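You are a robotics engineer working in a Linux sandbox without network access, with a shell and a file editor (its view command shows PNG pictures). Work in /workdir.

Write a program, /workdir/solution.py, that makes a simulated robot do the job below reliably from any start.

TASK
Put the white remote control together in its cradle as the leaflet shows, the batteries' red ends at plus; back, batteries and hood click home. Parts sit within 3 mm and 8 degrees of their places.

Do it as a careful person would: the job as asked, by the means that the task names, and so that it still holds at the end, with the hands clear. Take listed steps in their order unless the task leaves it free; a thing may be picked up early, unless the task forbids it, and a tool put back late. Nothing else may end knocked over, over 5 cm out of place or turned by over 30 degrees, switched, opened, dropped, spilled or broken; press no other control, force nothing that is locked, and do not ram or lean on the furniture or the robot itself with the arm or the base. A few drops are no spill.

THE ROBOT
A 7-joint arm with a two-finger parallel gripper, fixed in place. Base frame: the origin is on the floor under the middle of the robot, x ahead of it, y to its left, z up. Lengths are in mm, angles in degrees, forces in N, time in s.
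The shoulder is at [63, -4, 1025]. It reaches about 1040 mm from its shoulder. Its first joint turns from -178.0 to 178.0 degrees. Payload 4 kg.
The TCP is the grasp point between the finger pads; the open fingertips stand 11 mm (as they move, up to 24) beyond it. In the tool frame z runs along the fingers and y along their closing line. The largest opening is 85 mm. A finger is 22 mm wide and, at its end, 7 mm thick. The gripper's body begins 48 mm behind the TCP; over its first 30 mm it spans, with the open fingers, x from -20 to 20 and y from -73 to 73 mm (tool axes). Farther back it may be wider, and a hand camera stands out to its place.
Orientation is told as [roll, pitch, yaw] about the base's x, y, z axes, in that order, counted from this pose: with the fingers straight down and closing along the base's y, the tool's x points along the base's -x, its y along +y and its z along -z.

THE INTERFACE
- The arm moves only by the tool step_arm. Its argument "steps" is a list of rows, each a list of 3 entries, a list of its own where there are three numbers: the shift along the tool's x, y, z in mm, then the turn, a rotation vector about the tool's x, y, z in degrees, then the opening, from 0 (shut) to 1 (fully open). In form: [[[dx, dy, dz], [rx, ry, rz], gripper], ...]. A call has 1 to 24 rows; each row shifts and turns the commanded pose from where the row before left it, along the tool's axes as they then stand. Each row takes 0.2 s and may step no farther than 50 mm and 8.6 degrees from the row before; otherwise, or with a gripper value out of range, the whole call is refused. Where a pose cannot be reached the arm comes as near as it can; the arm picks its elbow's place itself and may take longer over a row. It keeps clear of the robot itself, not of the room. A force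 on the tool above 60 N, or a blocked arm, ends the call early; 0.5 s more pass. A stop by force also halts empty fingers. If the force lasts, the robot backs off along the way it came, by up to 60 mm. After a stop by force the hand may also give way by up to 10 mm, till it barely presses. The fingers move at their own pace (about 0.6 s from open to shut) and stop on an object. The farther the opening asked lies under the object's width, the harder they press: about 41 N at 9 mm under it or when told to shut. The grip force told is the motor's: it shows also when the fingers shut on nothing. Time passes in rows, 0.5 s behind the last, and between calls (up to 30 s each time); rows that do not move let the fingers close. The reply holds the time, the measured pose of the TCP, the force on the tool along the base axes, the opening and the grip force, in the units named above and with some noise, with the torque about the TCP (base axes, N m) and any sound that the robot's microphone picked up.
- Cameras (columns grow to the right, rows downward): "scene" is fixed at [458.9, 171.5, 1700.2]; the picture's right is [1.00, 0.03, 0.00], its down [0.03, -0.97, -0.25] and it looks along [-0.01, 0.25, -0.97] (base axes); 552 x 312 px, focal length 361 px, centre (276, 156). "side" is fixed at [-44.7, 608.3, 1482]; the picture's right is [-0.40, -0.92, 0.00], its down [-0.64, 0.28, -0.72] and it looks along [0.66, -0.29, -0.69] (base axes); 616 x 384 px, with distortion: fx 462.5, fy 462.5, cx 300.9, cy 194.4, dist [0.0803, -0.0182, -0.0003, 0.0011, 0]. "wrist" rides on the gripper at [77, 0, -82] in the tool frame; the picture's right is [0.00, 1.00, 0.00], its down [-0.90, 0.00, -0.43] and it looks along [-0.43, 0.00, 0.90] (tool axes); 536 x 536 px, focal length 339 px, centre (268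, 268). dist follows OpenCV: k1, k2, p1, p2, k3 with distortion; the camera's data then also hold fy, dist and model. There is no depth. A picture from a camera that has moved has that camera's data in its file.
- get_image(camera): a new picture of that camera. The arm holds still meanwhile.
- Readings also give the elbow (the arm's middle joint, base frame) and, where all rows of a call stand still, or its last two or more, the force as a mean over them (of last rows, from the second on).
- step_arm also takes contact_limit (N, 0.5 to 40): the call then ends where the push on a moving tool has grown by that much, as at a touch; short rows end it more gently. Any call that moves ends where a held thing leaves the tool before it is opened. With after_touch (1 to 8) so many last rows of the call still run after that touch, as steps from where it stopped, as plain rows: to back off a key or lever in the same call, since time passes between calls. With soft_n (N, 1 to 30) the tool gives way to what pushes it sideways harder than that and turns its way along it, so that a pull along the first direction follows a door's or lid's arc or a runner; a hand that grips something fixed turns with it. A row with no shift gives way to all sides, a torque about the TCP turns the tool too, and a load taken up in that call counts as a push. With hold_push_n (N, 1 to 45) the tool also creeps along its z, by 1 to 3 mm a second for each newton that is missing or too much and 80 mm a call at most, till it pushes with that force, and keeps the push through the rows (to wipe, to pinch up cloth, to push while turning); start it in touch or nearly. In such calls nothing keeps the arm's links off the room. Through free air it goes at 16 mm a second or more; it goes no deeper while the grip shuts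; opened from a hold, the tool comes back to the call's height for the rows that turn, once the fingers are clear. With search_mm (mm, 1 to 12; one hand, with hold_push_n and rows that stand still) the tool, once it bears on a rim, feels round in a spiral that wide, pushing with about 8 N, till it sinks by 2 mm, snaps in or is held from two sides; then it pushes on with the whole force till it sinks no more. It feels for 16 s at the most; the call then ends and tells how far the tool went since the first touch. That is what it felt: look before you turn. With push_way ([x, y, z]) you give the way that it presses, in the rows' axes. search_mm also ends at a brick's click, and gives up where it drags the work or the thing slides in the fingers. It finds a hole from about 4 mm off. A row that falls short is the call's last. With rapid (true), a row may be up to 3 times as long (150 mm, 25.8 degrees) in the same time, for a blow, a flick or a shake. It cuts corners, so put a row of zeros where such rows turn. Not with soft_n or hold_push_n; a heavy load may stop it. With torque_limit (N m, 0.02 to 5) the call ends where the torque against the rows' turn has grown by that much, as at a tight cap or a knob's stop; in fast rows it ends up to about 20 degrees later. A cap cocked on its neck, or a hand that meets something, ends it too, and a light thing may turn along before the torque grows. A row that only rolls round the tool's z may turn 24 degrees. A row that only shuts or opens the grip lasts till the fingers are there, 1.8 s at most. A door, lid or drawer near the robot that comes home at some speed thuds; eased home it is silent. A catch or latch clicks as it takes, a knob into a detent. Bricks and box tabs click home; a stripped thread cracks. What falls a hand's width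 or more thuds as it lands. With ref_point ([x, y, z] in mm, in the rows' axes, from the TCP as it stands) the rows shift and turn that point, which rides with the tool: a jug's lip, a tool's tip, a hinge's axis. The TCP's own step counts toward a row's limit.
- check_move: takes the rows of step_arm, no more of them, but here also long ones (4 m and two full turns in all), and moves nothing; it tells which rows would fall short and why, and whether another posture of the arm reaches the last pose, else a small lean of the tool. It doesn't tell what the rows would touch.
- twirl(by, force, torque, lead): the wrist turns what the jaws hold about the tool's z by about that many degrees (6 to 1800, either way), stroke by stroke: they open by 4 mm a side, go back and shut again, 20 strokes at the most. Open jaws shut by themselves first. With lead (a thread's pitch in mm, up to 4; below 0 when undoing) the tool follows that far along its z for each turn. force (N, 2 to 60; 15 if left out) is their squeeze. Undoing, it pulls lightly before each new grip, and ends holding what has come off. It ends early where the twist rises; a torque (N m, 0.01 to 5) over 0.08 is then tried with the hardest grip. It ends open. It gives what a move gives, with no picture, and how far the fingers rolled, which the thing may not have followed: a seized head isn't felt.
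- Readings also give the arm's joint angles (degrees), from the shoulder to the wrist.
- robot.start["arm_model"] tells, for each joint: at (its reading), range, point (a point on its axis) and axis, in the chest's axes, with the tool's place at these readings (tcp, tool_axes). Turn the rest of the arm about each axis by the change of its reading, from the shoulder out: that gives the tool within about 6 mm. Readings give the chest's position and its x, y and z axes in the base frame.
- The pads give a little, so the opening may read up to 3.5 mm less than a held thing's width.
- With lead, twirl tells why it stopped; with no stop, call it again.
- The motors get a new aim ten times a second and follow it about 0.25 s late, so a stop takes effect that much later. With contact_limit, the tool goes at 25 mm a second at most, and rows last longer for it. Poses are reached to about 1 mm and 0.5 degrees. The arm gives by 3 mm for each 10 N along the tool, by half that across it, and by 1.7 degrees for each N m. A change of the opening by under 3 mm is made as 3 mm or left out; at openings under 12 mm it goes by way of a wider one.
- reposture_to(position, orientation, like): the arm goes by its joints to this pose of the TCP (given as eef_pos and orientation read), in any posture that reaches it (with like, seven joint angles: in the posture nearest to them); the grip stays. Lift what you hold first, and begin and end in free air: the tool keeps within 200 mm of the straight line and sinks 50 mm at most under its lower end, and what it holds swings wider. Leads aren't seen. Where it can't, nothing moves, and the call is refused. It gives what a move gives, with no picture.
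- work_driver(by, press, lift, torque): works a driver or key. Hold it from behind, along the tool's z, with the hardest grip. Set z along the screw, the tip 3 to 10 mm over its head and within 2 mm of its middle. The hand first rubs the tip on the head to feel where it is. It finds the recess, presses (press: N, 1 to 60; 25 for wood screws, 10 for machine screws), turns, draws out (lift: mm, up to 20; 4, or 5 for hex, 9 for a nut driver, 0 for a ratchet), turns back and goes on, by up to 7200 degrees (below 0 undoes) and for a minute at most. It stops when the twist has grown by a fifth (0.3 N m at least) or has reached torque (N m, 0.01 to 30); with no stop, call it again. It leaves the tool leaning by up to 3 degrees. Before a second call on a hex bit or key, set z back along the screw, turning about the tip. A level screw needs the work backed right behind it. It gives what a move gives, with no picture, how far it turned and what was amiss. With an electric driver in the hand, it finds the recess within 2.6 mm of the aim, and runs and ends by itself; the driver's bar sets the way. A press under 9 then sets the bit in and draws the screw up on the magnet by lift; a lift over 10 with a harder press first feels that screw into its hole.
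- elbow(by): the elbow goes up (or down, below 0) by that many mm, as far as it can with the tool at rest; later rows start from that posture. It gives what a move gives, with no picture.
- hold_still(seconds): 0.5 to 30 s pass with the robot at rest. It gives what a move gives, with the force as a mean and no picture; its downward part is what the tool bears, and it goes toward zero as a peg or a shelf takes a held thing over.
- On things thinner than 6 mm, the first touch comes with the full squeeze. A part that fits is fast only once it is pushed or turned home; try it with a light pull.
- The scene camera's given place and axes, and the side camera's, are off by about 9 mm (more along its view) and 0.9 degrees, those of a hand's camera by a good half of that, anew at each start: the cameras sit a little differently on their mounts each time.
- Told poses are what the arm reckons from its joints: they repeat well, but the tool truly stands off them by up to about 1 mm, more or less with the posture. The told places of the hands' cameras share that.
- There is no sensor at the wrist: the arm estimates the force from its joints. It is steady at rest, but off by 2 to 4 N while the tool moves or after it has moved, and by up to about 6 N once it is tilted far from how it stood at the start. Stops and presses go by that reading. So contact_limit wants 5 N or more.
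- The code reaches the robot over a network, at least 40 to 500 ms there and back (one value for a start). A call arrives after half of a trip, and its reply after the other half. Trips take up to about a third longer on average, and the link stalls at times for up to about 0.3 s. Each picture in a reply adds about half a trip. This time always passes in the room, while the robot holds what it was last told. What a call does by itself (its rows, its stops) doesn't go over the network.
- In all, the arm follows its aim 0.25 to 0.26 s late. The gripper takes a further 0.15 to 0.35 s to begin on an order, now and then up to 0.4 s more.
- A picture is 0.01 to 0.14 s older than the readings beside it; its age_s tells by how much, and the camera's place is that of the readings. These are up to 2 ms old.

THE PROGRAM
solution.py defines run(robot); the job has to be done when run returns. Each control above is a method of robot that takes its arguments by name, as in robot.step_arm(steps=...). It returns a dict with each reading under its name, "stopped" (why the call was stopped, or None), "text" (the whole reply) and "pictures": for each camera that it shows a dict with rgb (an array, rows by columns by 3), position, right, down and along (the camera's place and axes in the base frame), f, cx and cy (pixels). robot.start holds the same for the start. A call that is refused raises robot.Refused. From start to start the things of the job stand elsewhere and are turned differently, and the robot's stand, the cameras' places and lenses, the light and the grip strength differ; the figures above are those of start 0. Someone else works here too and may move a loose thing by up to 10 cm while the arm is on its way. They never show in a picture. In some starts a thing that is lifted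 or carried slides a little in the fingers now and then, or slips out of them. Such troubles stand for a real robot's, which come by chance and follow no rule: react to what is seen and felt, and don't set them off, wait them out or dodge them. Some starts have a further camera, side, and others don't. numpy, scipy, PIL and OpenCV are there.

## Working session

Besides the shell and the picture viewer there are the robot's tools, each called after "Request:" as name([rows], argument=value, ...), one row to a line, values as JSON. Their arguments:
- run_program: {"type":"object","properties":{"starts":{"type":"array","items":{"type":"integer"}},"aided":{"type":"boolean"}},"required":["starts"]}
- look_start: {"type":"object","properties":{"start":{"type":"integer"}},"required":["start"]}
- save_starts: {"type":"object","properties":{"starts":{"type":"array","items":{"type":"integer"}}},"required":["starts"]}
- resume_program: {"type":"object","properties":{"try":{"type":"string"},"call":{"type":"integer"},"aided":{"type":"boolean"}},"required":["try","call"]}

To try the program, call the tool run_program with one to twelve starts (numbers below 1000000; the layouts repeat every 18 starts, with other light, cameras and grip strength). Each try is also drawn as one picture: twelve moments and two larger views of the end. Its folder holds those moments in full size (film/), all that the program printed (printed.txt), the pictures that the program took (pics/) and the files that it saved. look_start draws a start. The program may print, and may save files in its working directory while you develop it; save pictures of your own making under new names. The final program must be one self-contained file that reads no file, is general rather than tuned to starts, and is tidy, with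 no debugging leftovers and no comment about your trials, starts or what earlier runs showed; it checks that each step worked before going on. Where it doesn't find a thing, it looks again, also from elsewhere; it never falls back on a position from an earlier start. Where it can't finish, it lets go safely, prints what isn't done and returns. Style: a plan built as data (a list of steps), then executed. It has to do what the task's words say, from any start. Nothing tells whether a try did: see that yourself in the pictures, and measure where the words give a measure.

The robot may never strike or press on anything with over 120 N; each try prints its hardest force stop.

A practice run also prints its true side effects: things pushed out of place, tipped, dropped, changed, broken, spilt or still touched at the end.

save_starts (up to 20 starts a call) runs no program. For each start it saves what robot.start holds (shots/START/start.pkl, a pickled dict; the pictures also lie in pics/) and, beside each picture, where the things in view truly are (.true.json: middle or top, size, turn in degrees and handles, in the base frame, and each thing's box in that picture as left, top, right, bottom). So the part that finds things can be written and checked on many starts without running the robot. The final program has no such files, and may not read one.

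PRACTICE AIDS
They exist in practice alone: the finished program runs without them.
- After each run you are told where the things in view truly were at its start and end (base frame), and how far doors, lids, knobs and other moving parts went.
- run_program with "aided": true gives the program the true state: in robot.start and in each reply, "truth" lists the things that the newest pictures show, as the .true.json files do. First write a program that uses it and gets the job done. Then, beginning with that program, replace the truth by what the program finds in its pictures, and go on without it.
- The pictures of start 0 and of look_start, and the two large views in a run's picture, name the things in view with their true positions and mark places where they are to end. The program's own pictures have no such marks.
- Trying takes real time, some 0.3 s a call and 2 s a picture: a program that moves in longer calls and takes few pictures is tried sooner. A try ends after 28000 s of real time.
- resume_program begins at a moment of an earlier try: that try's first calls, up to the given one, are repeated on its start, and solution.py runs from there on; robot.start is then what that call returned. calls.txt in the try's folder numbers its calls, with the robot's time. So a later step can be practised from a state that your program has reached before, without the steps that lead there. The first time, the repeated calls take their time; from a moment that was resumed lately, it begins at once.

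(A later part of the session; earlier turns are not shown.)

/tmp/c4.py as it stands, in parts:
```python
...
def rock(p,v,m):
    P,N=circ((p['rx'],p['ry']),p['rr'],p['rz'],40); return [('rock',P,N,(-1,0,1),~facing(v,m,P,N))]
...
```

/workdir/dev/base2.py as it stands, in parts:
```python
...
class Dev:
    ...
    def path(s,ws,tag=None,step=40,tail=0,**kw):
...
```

View /workdir/runs/057_start4009/film.png

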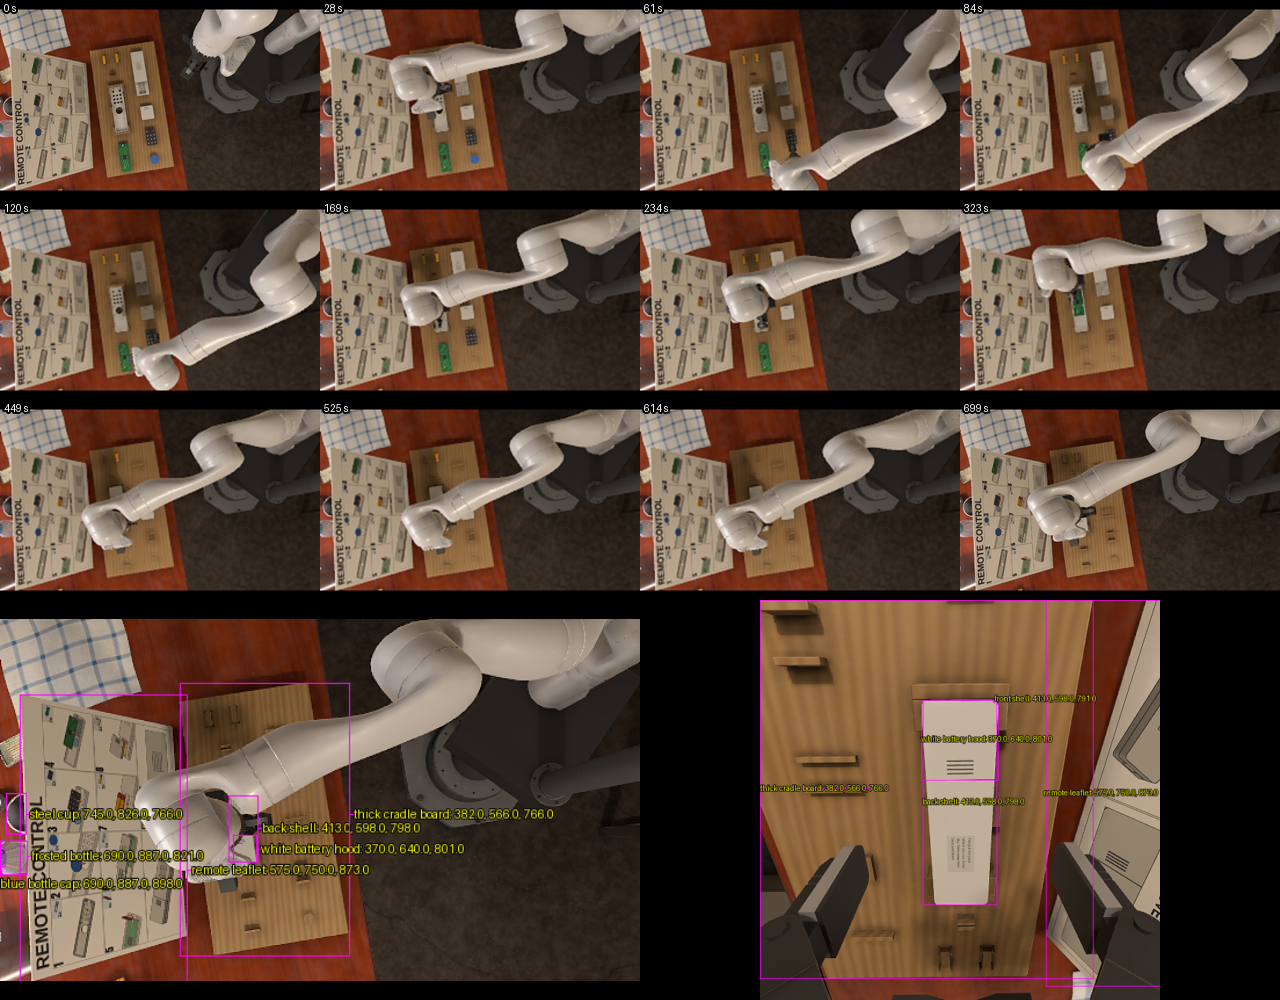

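View /workdir/runs/057_start4005/film.png

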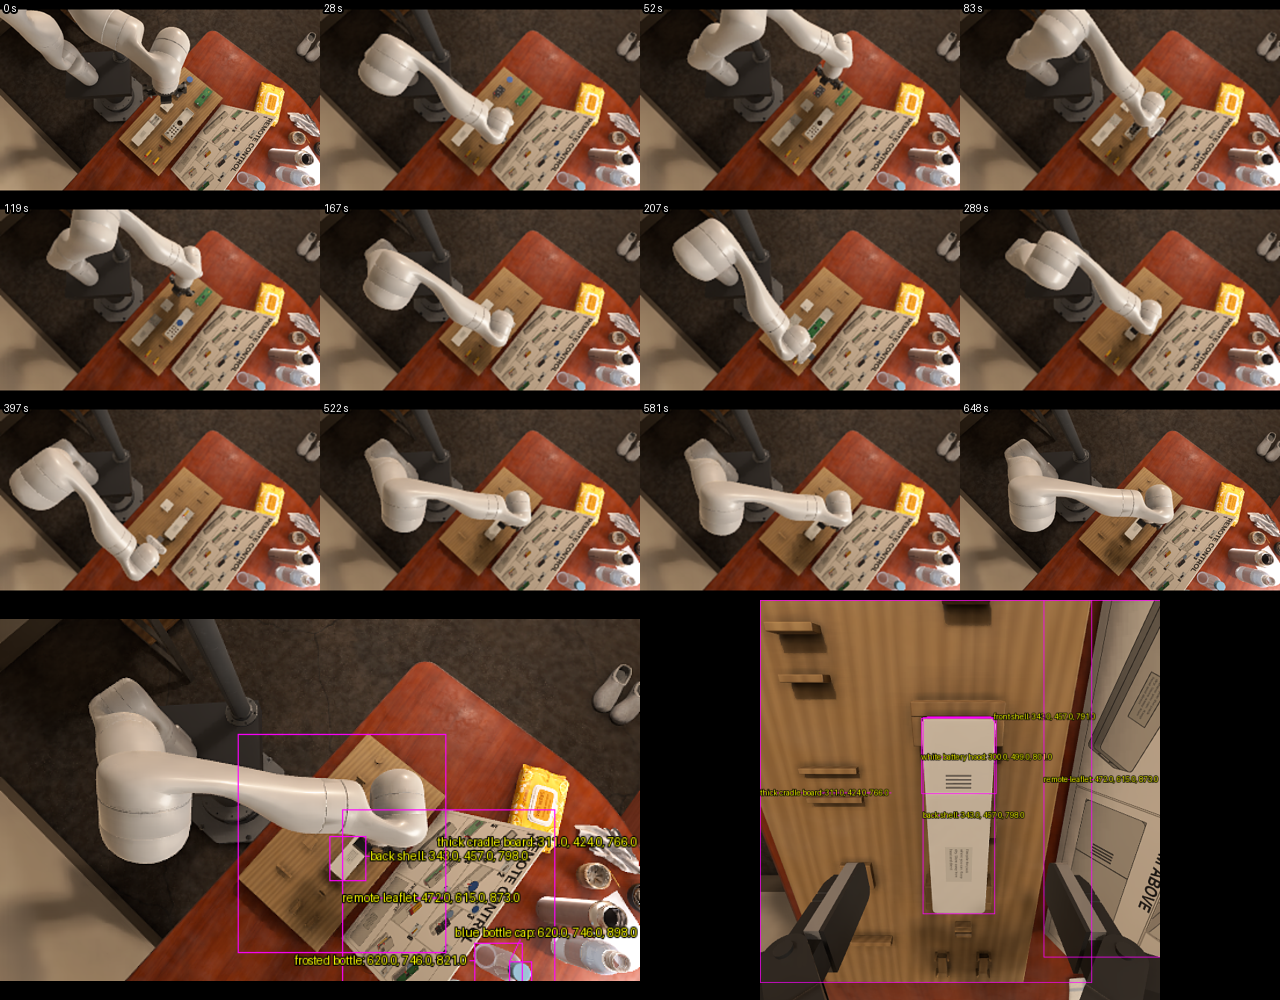

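```bash
cd /workdir && cmp solution.py /tmp/final_057.py && echo same; ls runs/057_start4009 runs/057_start4009/pics | head -120; cat /tmp/crop.py; for d in runs/057_*; do echo $d $(grep -c -i 'snap' $d/calls.txt) $(grep -c -i 'thud' $d/calls.txt); done; head -5 runs/057_start4009/calls.txt
```

```text
same
runs/057_start4009:
calls.txt
film
film.png
pics
printed.txt
solution.py

runs/057_start4009/pics:
000_scene.json
000_scene.png
000_side.json
000_side.png
000_wrist.json
000_wrist.png
001_scene.json
001_scene.png
006_wrist.json
006_wrist.png
010_wrist.json
010_wrist.png
015_wrist.json
015_wrist.png
019_wrist.json
019_wrist.png
024_wrist.json
024_wrist.png
029_wrist.json
029_wrist.png
033_wrist.json
033_wrist.png
038_wrist.json
038_wrist.png
059_wrist.json
059_wrist.png
064_wrist.json
064_wrist.png
069_wrist.json
069_wrist.png
073_wrist.json
073_wrist.png
090_wrist.json
090_wrist.png
098_wrist.json
098_wrist.png
104_wrist.json
104_wrist.png
111_wrist.json
111_wrist.png
126_wrist.json
126_wrist.png
131_wrist.json
131_wrist.png
138_wrist.json
138_wrist.png
153_wrist.json
153_wrist.png
159_wrist.json
159_wrist.png
166_wrist.json
166_wrist.png
186_wrist.json
186_wrist.png
189_wrist.json
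189_wrist.png
193_wrist.json
193_wrist.png
196_wrist.json
196_wrist.png
205_wrist.json
205_wrist.png
209_wrist.json
209_wrist.png
214_wrist.json
214_wrist.png
218_wrist.json
218_wrist.png
223_wrist.json
223_wrist.png
230_wrist.json
230_wrist.png
243_wrist.json
243_wrist.png
246_wrist.json
246_wrist.png
251_wrist.json
251_wrist.png
258_wrist.json
258_wrist.png
262_wrist.json
262_wrist.png
267_wrist.json
267_wrist.png
271_wrist.json
271_wrist.png
276_wrist.json
276_wrist.png
283_wrist.json
283_wrist.png
294_wrist.json
294_wrist.png
297_wrist.json
297_wrist.png
308_wrist.json
308_wrist.png
315_wrist.json
315_wrist.png
323_wrist.json
323_wrist.png
327_wrist.json
327_wrist.png
331_wrist.json
331_wrist.png
335_wrist.json
335_wrist.png
340_wrist.json
340_wrist.png
344_wrist.json
344_wrist.png
355_wrist.json
import sys
exec(open('dev/replay.py').read().split("if __name__")[0])
def crop(f,pt,half=24,size=400):
    p=pic(f); c=p.project(inv(p.camera)@p.site,np.array([pt],float))[0]
    z=apply(inv(p.camera)@p.site,[pt])[0,2]; r=half*p.focal[0]/z
    M=np.array([[size/2/r,0,size/2-c[0]*size/2/r],[0,size/2/r,size/2-c[1]*size/2/r]])
    im=cv2.warpAffine(np.uint8(p.raw),M,(size,size),flags=cv2.INTER_CUBIC)
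    cv2.putText(im,f[-16:],(4,16),0,.5,(255,255,0),1); return im
def sheet(ims,cols=4):
    while len(ims)%cols: ims.append(ims[0]*0)
    cv2.imwrite('/tmp/m.png',np.vstack([np.hstack(ims[i:i+cols]) for i in range(0,len(ims),cols)])[...,::-1])
def files(d,lo,hi): return [f for f in sorted(glob.glob(f'runs/{d}/p*.pkl'),key=lambda f:int(f.split('/p')[-1][:-4])) if lo<=int(f.split('/p')[-1][:-4])<=hi]
runs/057_start4000 0 0
runs/057_start4001 0 0
runs/057_start4002 0 0
runs/057_start4003 0 0
runs/057_start4004 0 0
runs/057_start4005 0 0
runs/057_start4006 0 0
runs/057_start4007 0 0
runs/057_start4008 0 0
runs/057_start4009 0 0
runs/057_start4010 0 0
runs/057_start4011 0 0
1 0.1 s get_image
2 0.3 s check_move
3 4.5 s step_arm
4 5.4 s step_arm
5 5.5 s get_image
```

```bash
cd /workdir && cat > /tmp/chk.py <<'E'
import glob,json,cv2,numpy as np,re,os
def load(f):
    d=json.load(open(f[:-4]+'.json')); return cv2.imread(f),d
def proj(d,p):
    v=np.array(p,float)-d['position']; z=v@np.array(d['along'])
    return np.array([v@np.array(d['right']),v@np.array(d['down'])])/z*d['f']+[d['cx'],d['cy']],z
def crop(f,p,half,size=320):
    im,d=load(f); c,z=proj(d,p); r=half*d['f']/z
    M=np.array([[size/2/r,0,size/2-c[0]*size/2/r],[0,size/2/r,size/2-c[1]*size/2/r]])
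    o=cv2.warpAffine(im,M,(size,size),flags=cv2.INTER_CUBIC); return o,z,c
def label(o,t):
    o=o.copy(); cv2.putText(o,t,(4,16),0,.5,(0,255,255),1); return o
def sheet(ims,name,cols=4):
    while len(ims)%cols: ims.append(ims[0]*0)
    cv2.imwrite(name,np.vstack([np.hstack(ims[i:i+cols]) for i in range(0,len(ims),cols)]))
bat={4000:(373,425.5),4001:(372.5,567.5),4002:(302,567.5),4003:(443,426),4004:(478.5,461.5),4005:(302,497.5),4006:(337.5,603.5),4007:(372.5,568),4008:(443.5,426),4009:(372.5,638),4010:(479.5,532),4011:(337.5,532)}
ims=[]
for s,(x,y) in bat.items():
    best=None
    for f in sorted(glob.glob(f'runs/057_start{s}/pics/*_wrist.png')):
        o,z,c=crop(f,(x,y,801),34)
        if not(0<z<260 and 80<c[0]<456 and 60<c[1]<420): continue
        b,g,r=np.float32(o).transpose(2,0,1)+3
        yel=((g/b>2.3)&(r/g<1.7)&(g>70))[80:240,80:240].mean()
        if yel>0.25: best=(f,o)
    ims.append(label(best[1],f'{s} '+os.path.basename(best[0])) if best else np.zeros((320,320,3),np.uint8))
sheet(ims,'/tmp/bat.png')
ims=[]
for n,p in (('064',(191,672,788)),('069',(191,672,788)),('073',(191,672,788)),('205',(409,602,790)),('209',(409,602,790)),('214',(409,602,790)),('218',(409,602,790)),('262',(409,602,790))):
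    ims.append(label(crop(f'runs/057_start4009/pics/{n}_wrist.png',p,26)[0],n))
sheet(ims,'/tmp/rock.png')
E
python /tmp/chk.py; ls /workdir /tmp/*leaf* /workdir/*/*leaf* 2>/dev/null | head -40
```

```text
/workdir:
dev
pics
runs
shots
solution.py
src
start0
```

View /tmp/bat.png

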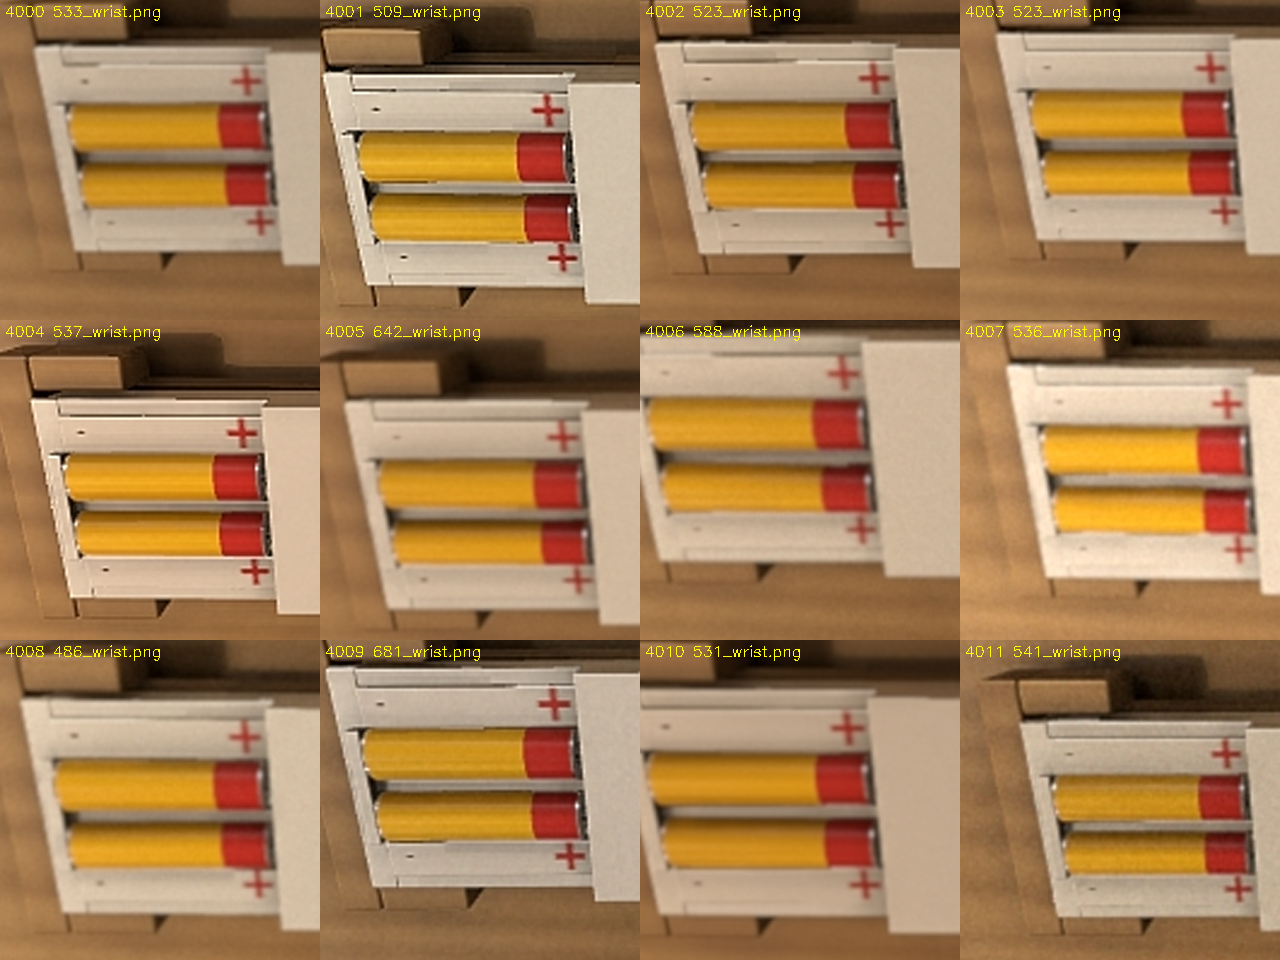

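View /tmp/rock.png

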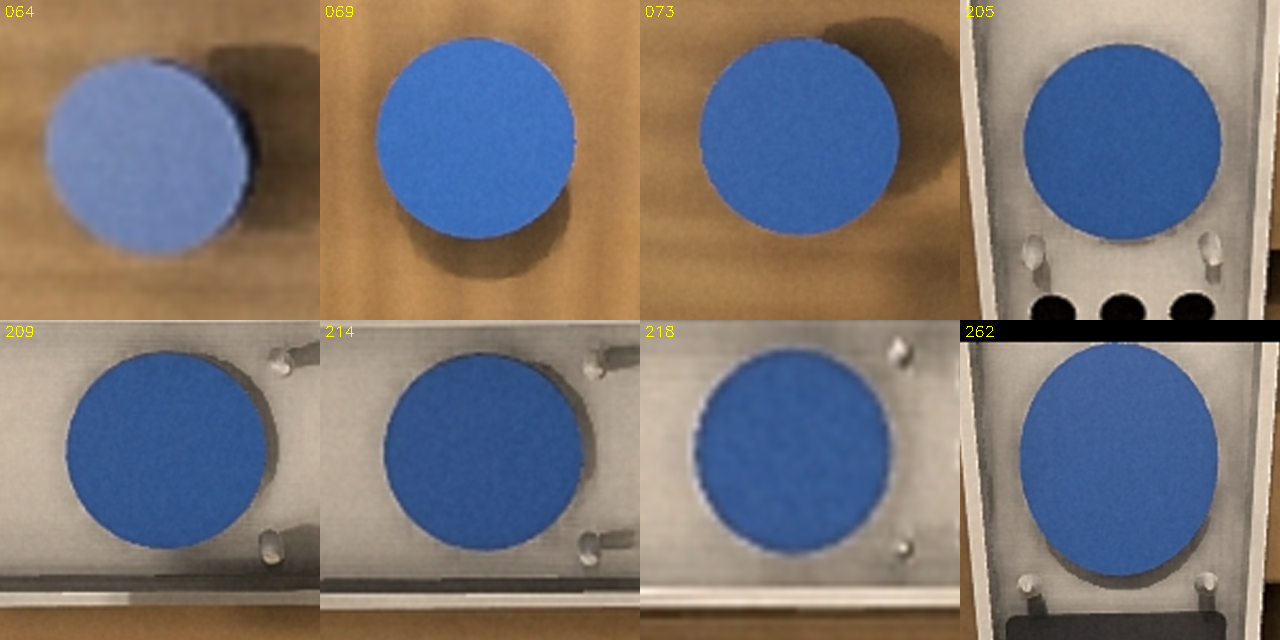

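```bash
cd /workdir && cat > /tmp/end.py <<'E'
import numpy as np,glob,cv2,os
# true end middles told by the run: shell, rocker, mat, pcb, window, back, battery, battery, hood
T={4000:[(414,385),(410,388),(447,351),(432,367),(472,326),(414,385),(378,430),(368,421),(371,427)],
4001:[(413,527),(409,531),(446,494),(431,509),(471,469),(413,527),(377,572),(368,563),(370,570)],
4002:[(342,527),(339,531),(376,494),(361,510),(401,469),(342,527),(307,572),(297,563),(300,569)],
4003:[(484,385),(480,389),(517,352),(502,367),(542,327),(484,385),(448,431),(438,421),(441,428)],
4004:[(519,421),(516,424),(552,387),(537,403),(577,362),(519,421),(483,466),(474,457),(477,463)],
4005:[(343,457),(340,460),(376,424),(361,440),(401,399),(343,457),(307,502),(297,493),(300,499)],
4006:[(378,563),(374,567),(412,530),(396,544),(437,505),(378,563),(342,608),(333,599),(336,606)],
4007:[(413,527),(409,531),(446,494),(431,510),(471,469),(413,527),(377,573),(368,563),(371,570)],
4008:[(484,386),(480,388),(517,351),(502,367),(542,327),(484,386),(448,431),(439,421),(442,428)],
4009:[(413,598),(409,602),(447,564),(432,580),(472,540),(413,598),(377,643),(368,633),(370,640)],
4010:[(520,492),(517,495),(554,458),(539,474),(579,433),(520,492),(484,537),(475,527),(478,534)],
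4011:[(378,491),(374,495),(412,458),(396,473),(436,432),(378,491),(342,537),(333,527),(336,534)]}
seats=np.array([(-5,0),(47,0),(25.7,0),(82.3,0),(0,0),(-57.5,7.1),(-57.5,-7.1),(-60.4,0)])
c=np.sqrt(.5); R=np.array([[c,-c],[c,c]])
for s,t in T.items():
    t=np.array(t,float); print(s,np.round(np.linalg.norm((t[1:]-t[0])@R.T-seats,axis=1),1))
ims=[]
for s in T:
    f=sorted(glob.glob(f'runs/057_start{s}/pics/*_wrist.png'))[-1]
    o=cv2.resize(cv2.imread(f),(320,320),interpolation=cv2.INTER_AREA); cv2.putText(o,f'{s} '+os.path.basename(f),(4,16),0,.5,(0,255,255),1); ims.append(o)
cv2.imwrite('/tmp/end.png',np.vstack([np.hstack(ims[i:i+4]) for i in range(0,12,4)]))
E
python /tmp/end.py; grep -l 'no click' runs/057_*/printed.txt; cmp solution.py runs/057_start4011/solution.py && echo 'solution.py is the tested file'
```

```text
4000 [0.7 0.8 0.2 0.8 0.  0.8 0.5 0.8]
4001 [0.7 0.3 0.2 0.3 0.  0.8 0.8 0.4]
4002 [0.7 0.8 1.4 0.8 0.  0.9 0.8 1. ]
4003 [0.7 0.3 0.2 0.3 0.  0.5 0.5 0.4]
4004 [0.8 0.8 0.2 0.8 0.  0.8 0.8 1. ]
4005 [0.8 0.3 1.2 0.3 0.  0.8 0.5 0.8]
4006 [0.7 0.8 0.8 0.8 0.  0.8 0.8 0.8]
4007 [0.7 0.3 1.2 0.3 0.  0.5 0.8 0.8]
4008 [1.6 1.8 0.8 0.8 0.  0.8 0.9 1. ]
4009 [0.7 1.1 0.8 0.8 0.  0.8 0.9 0.8]
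4010 [0.8 1.1 0.8 1.1 0.  0.8 0.9 1. ]
4011 [0.7 0.8 0.2 0.8 0.  0.5 0.8 0.8]
solution.py is the tested file
```

View /tmp/end.png

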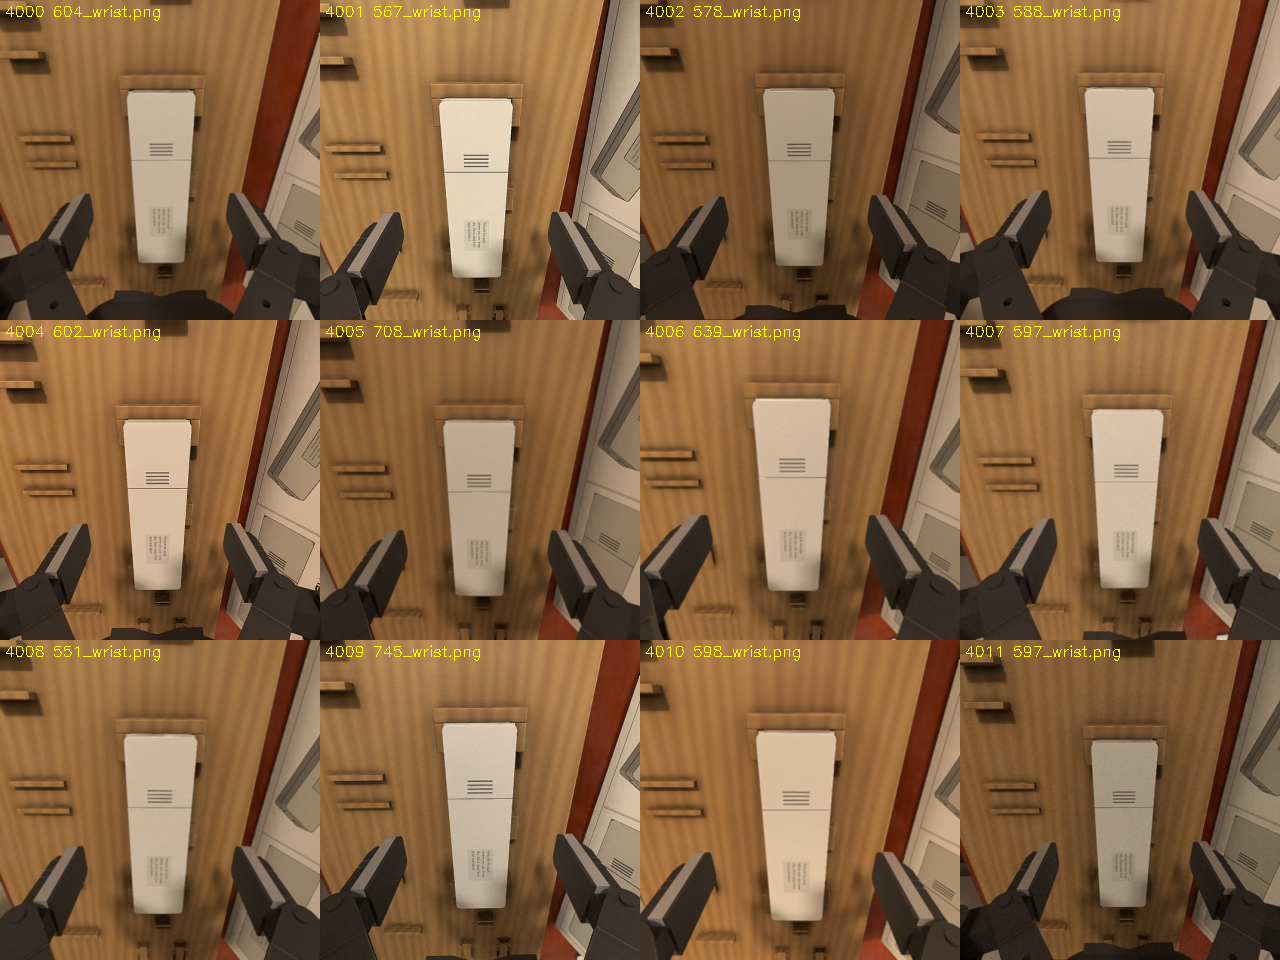

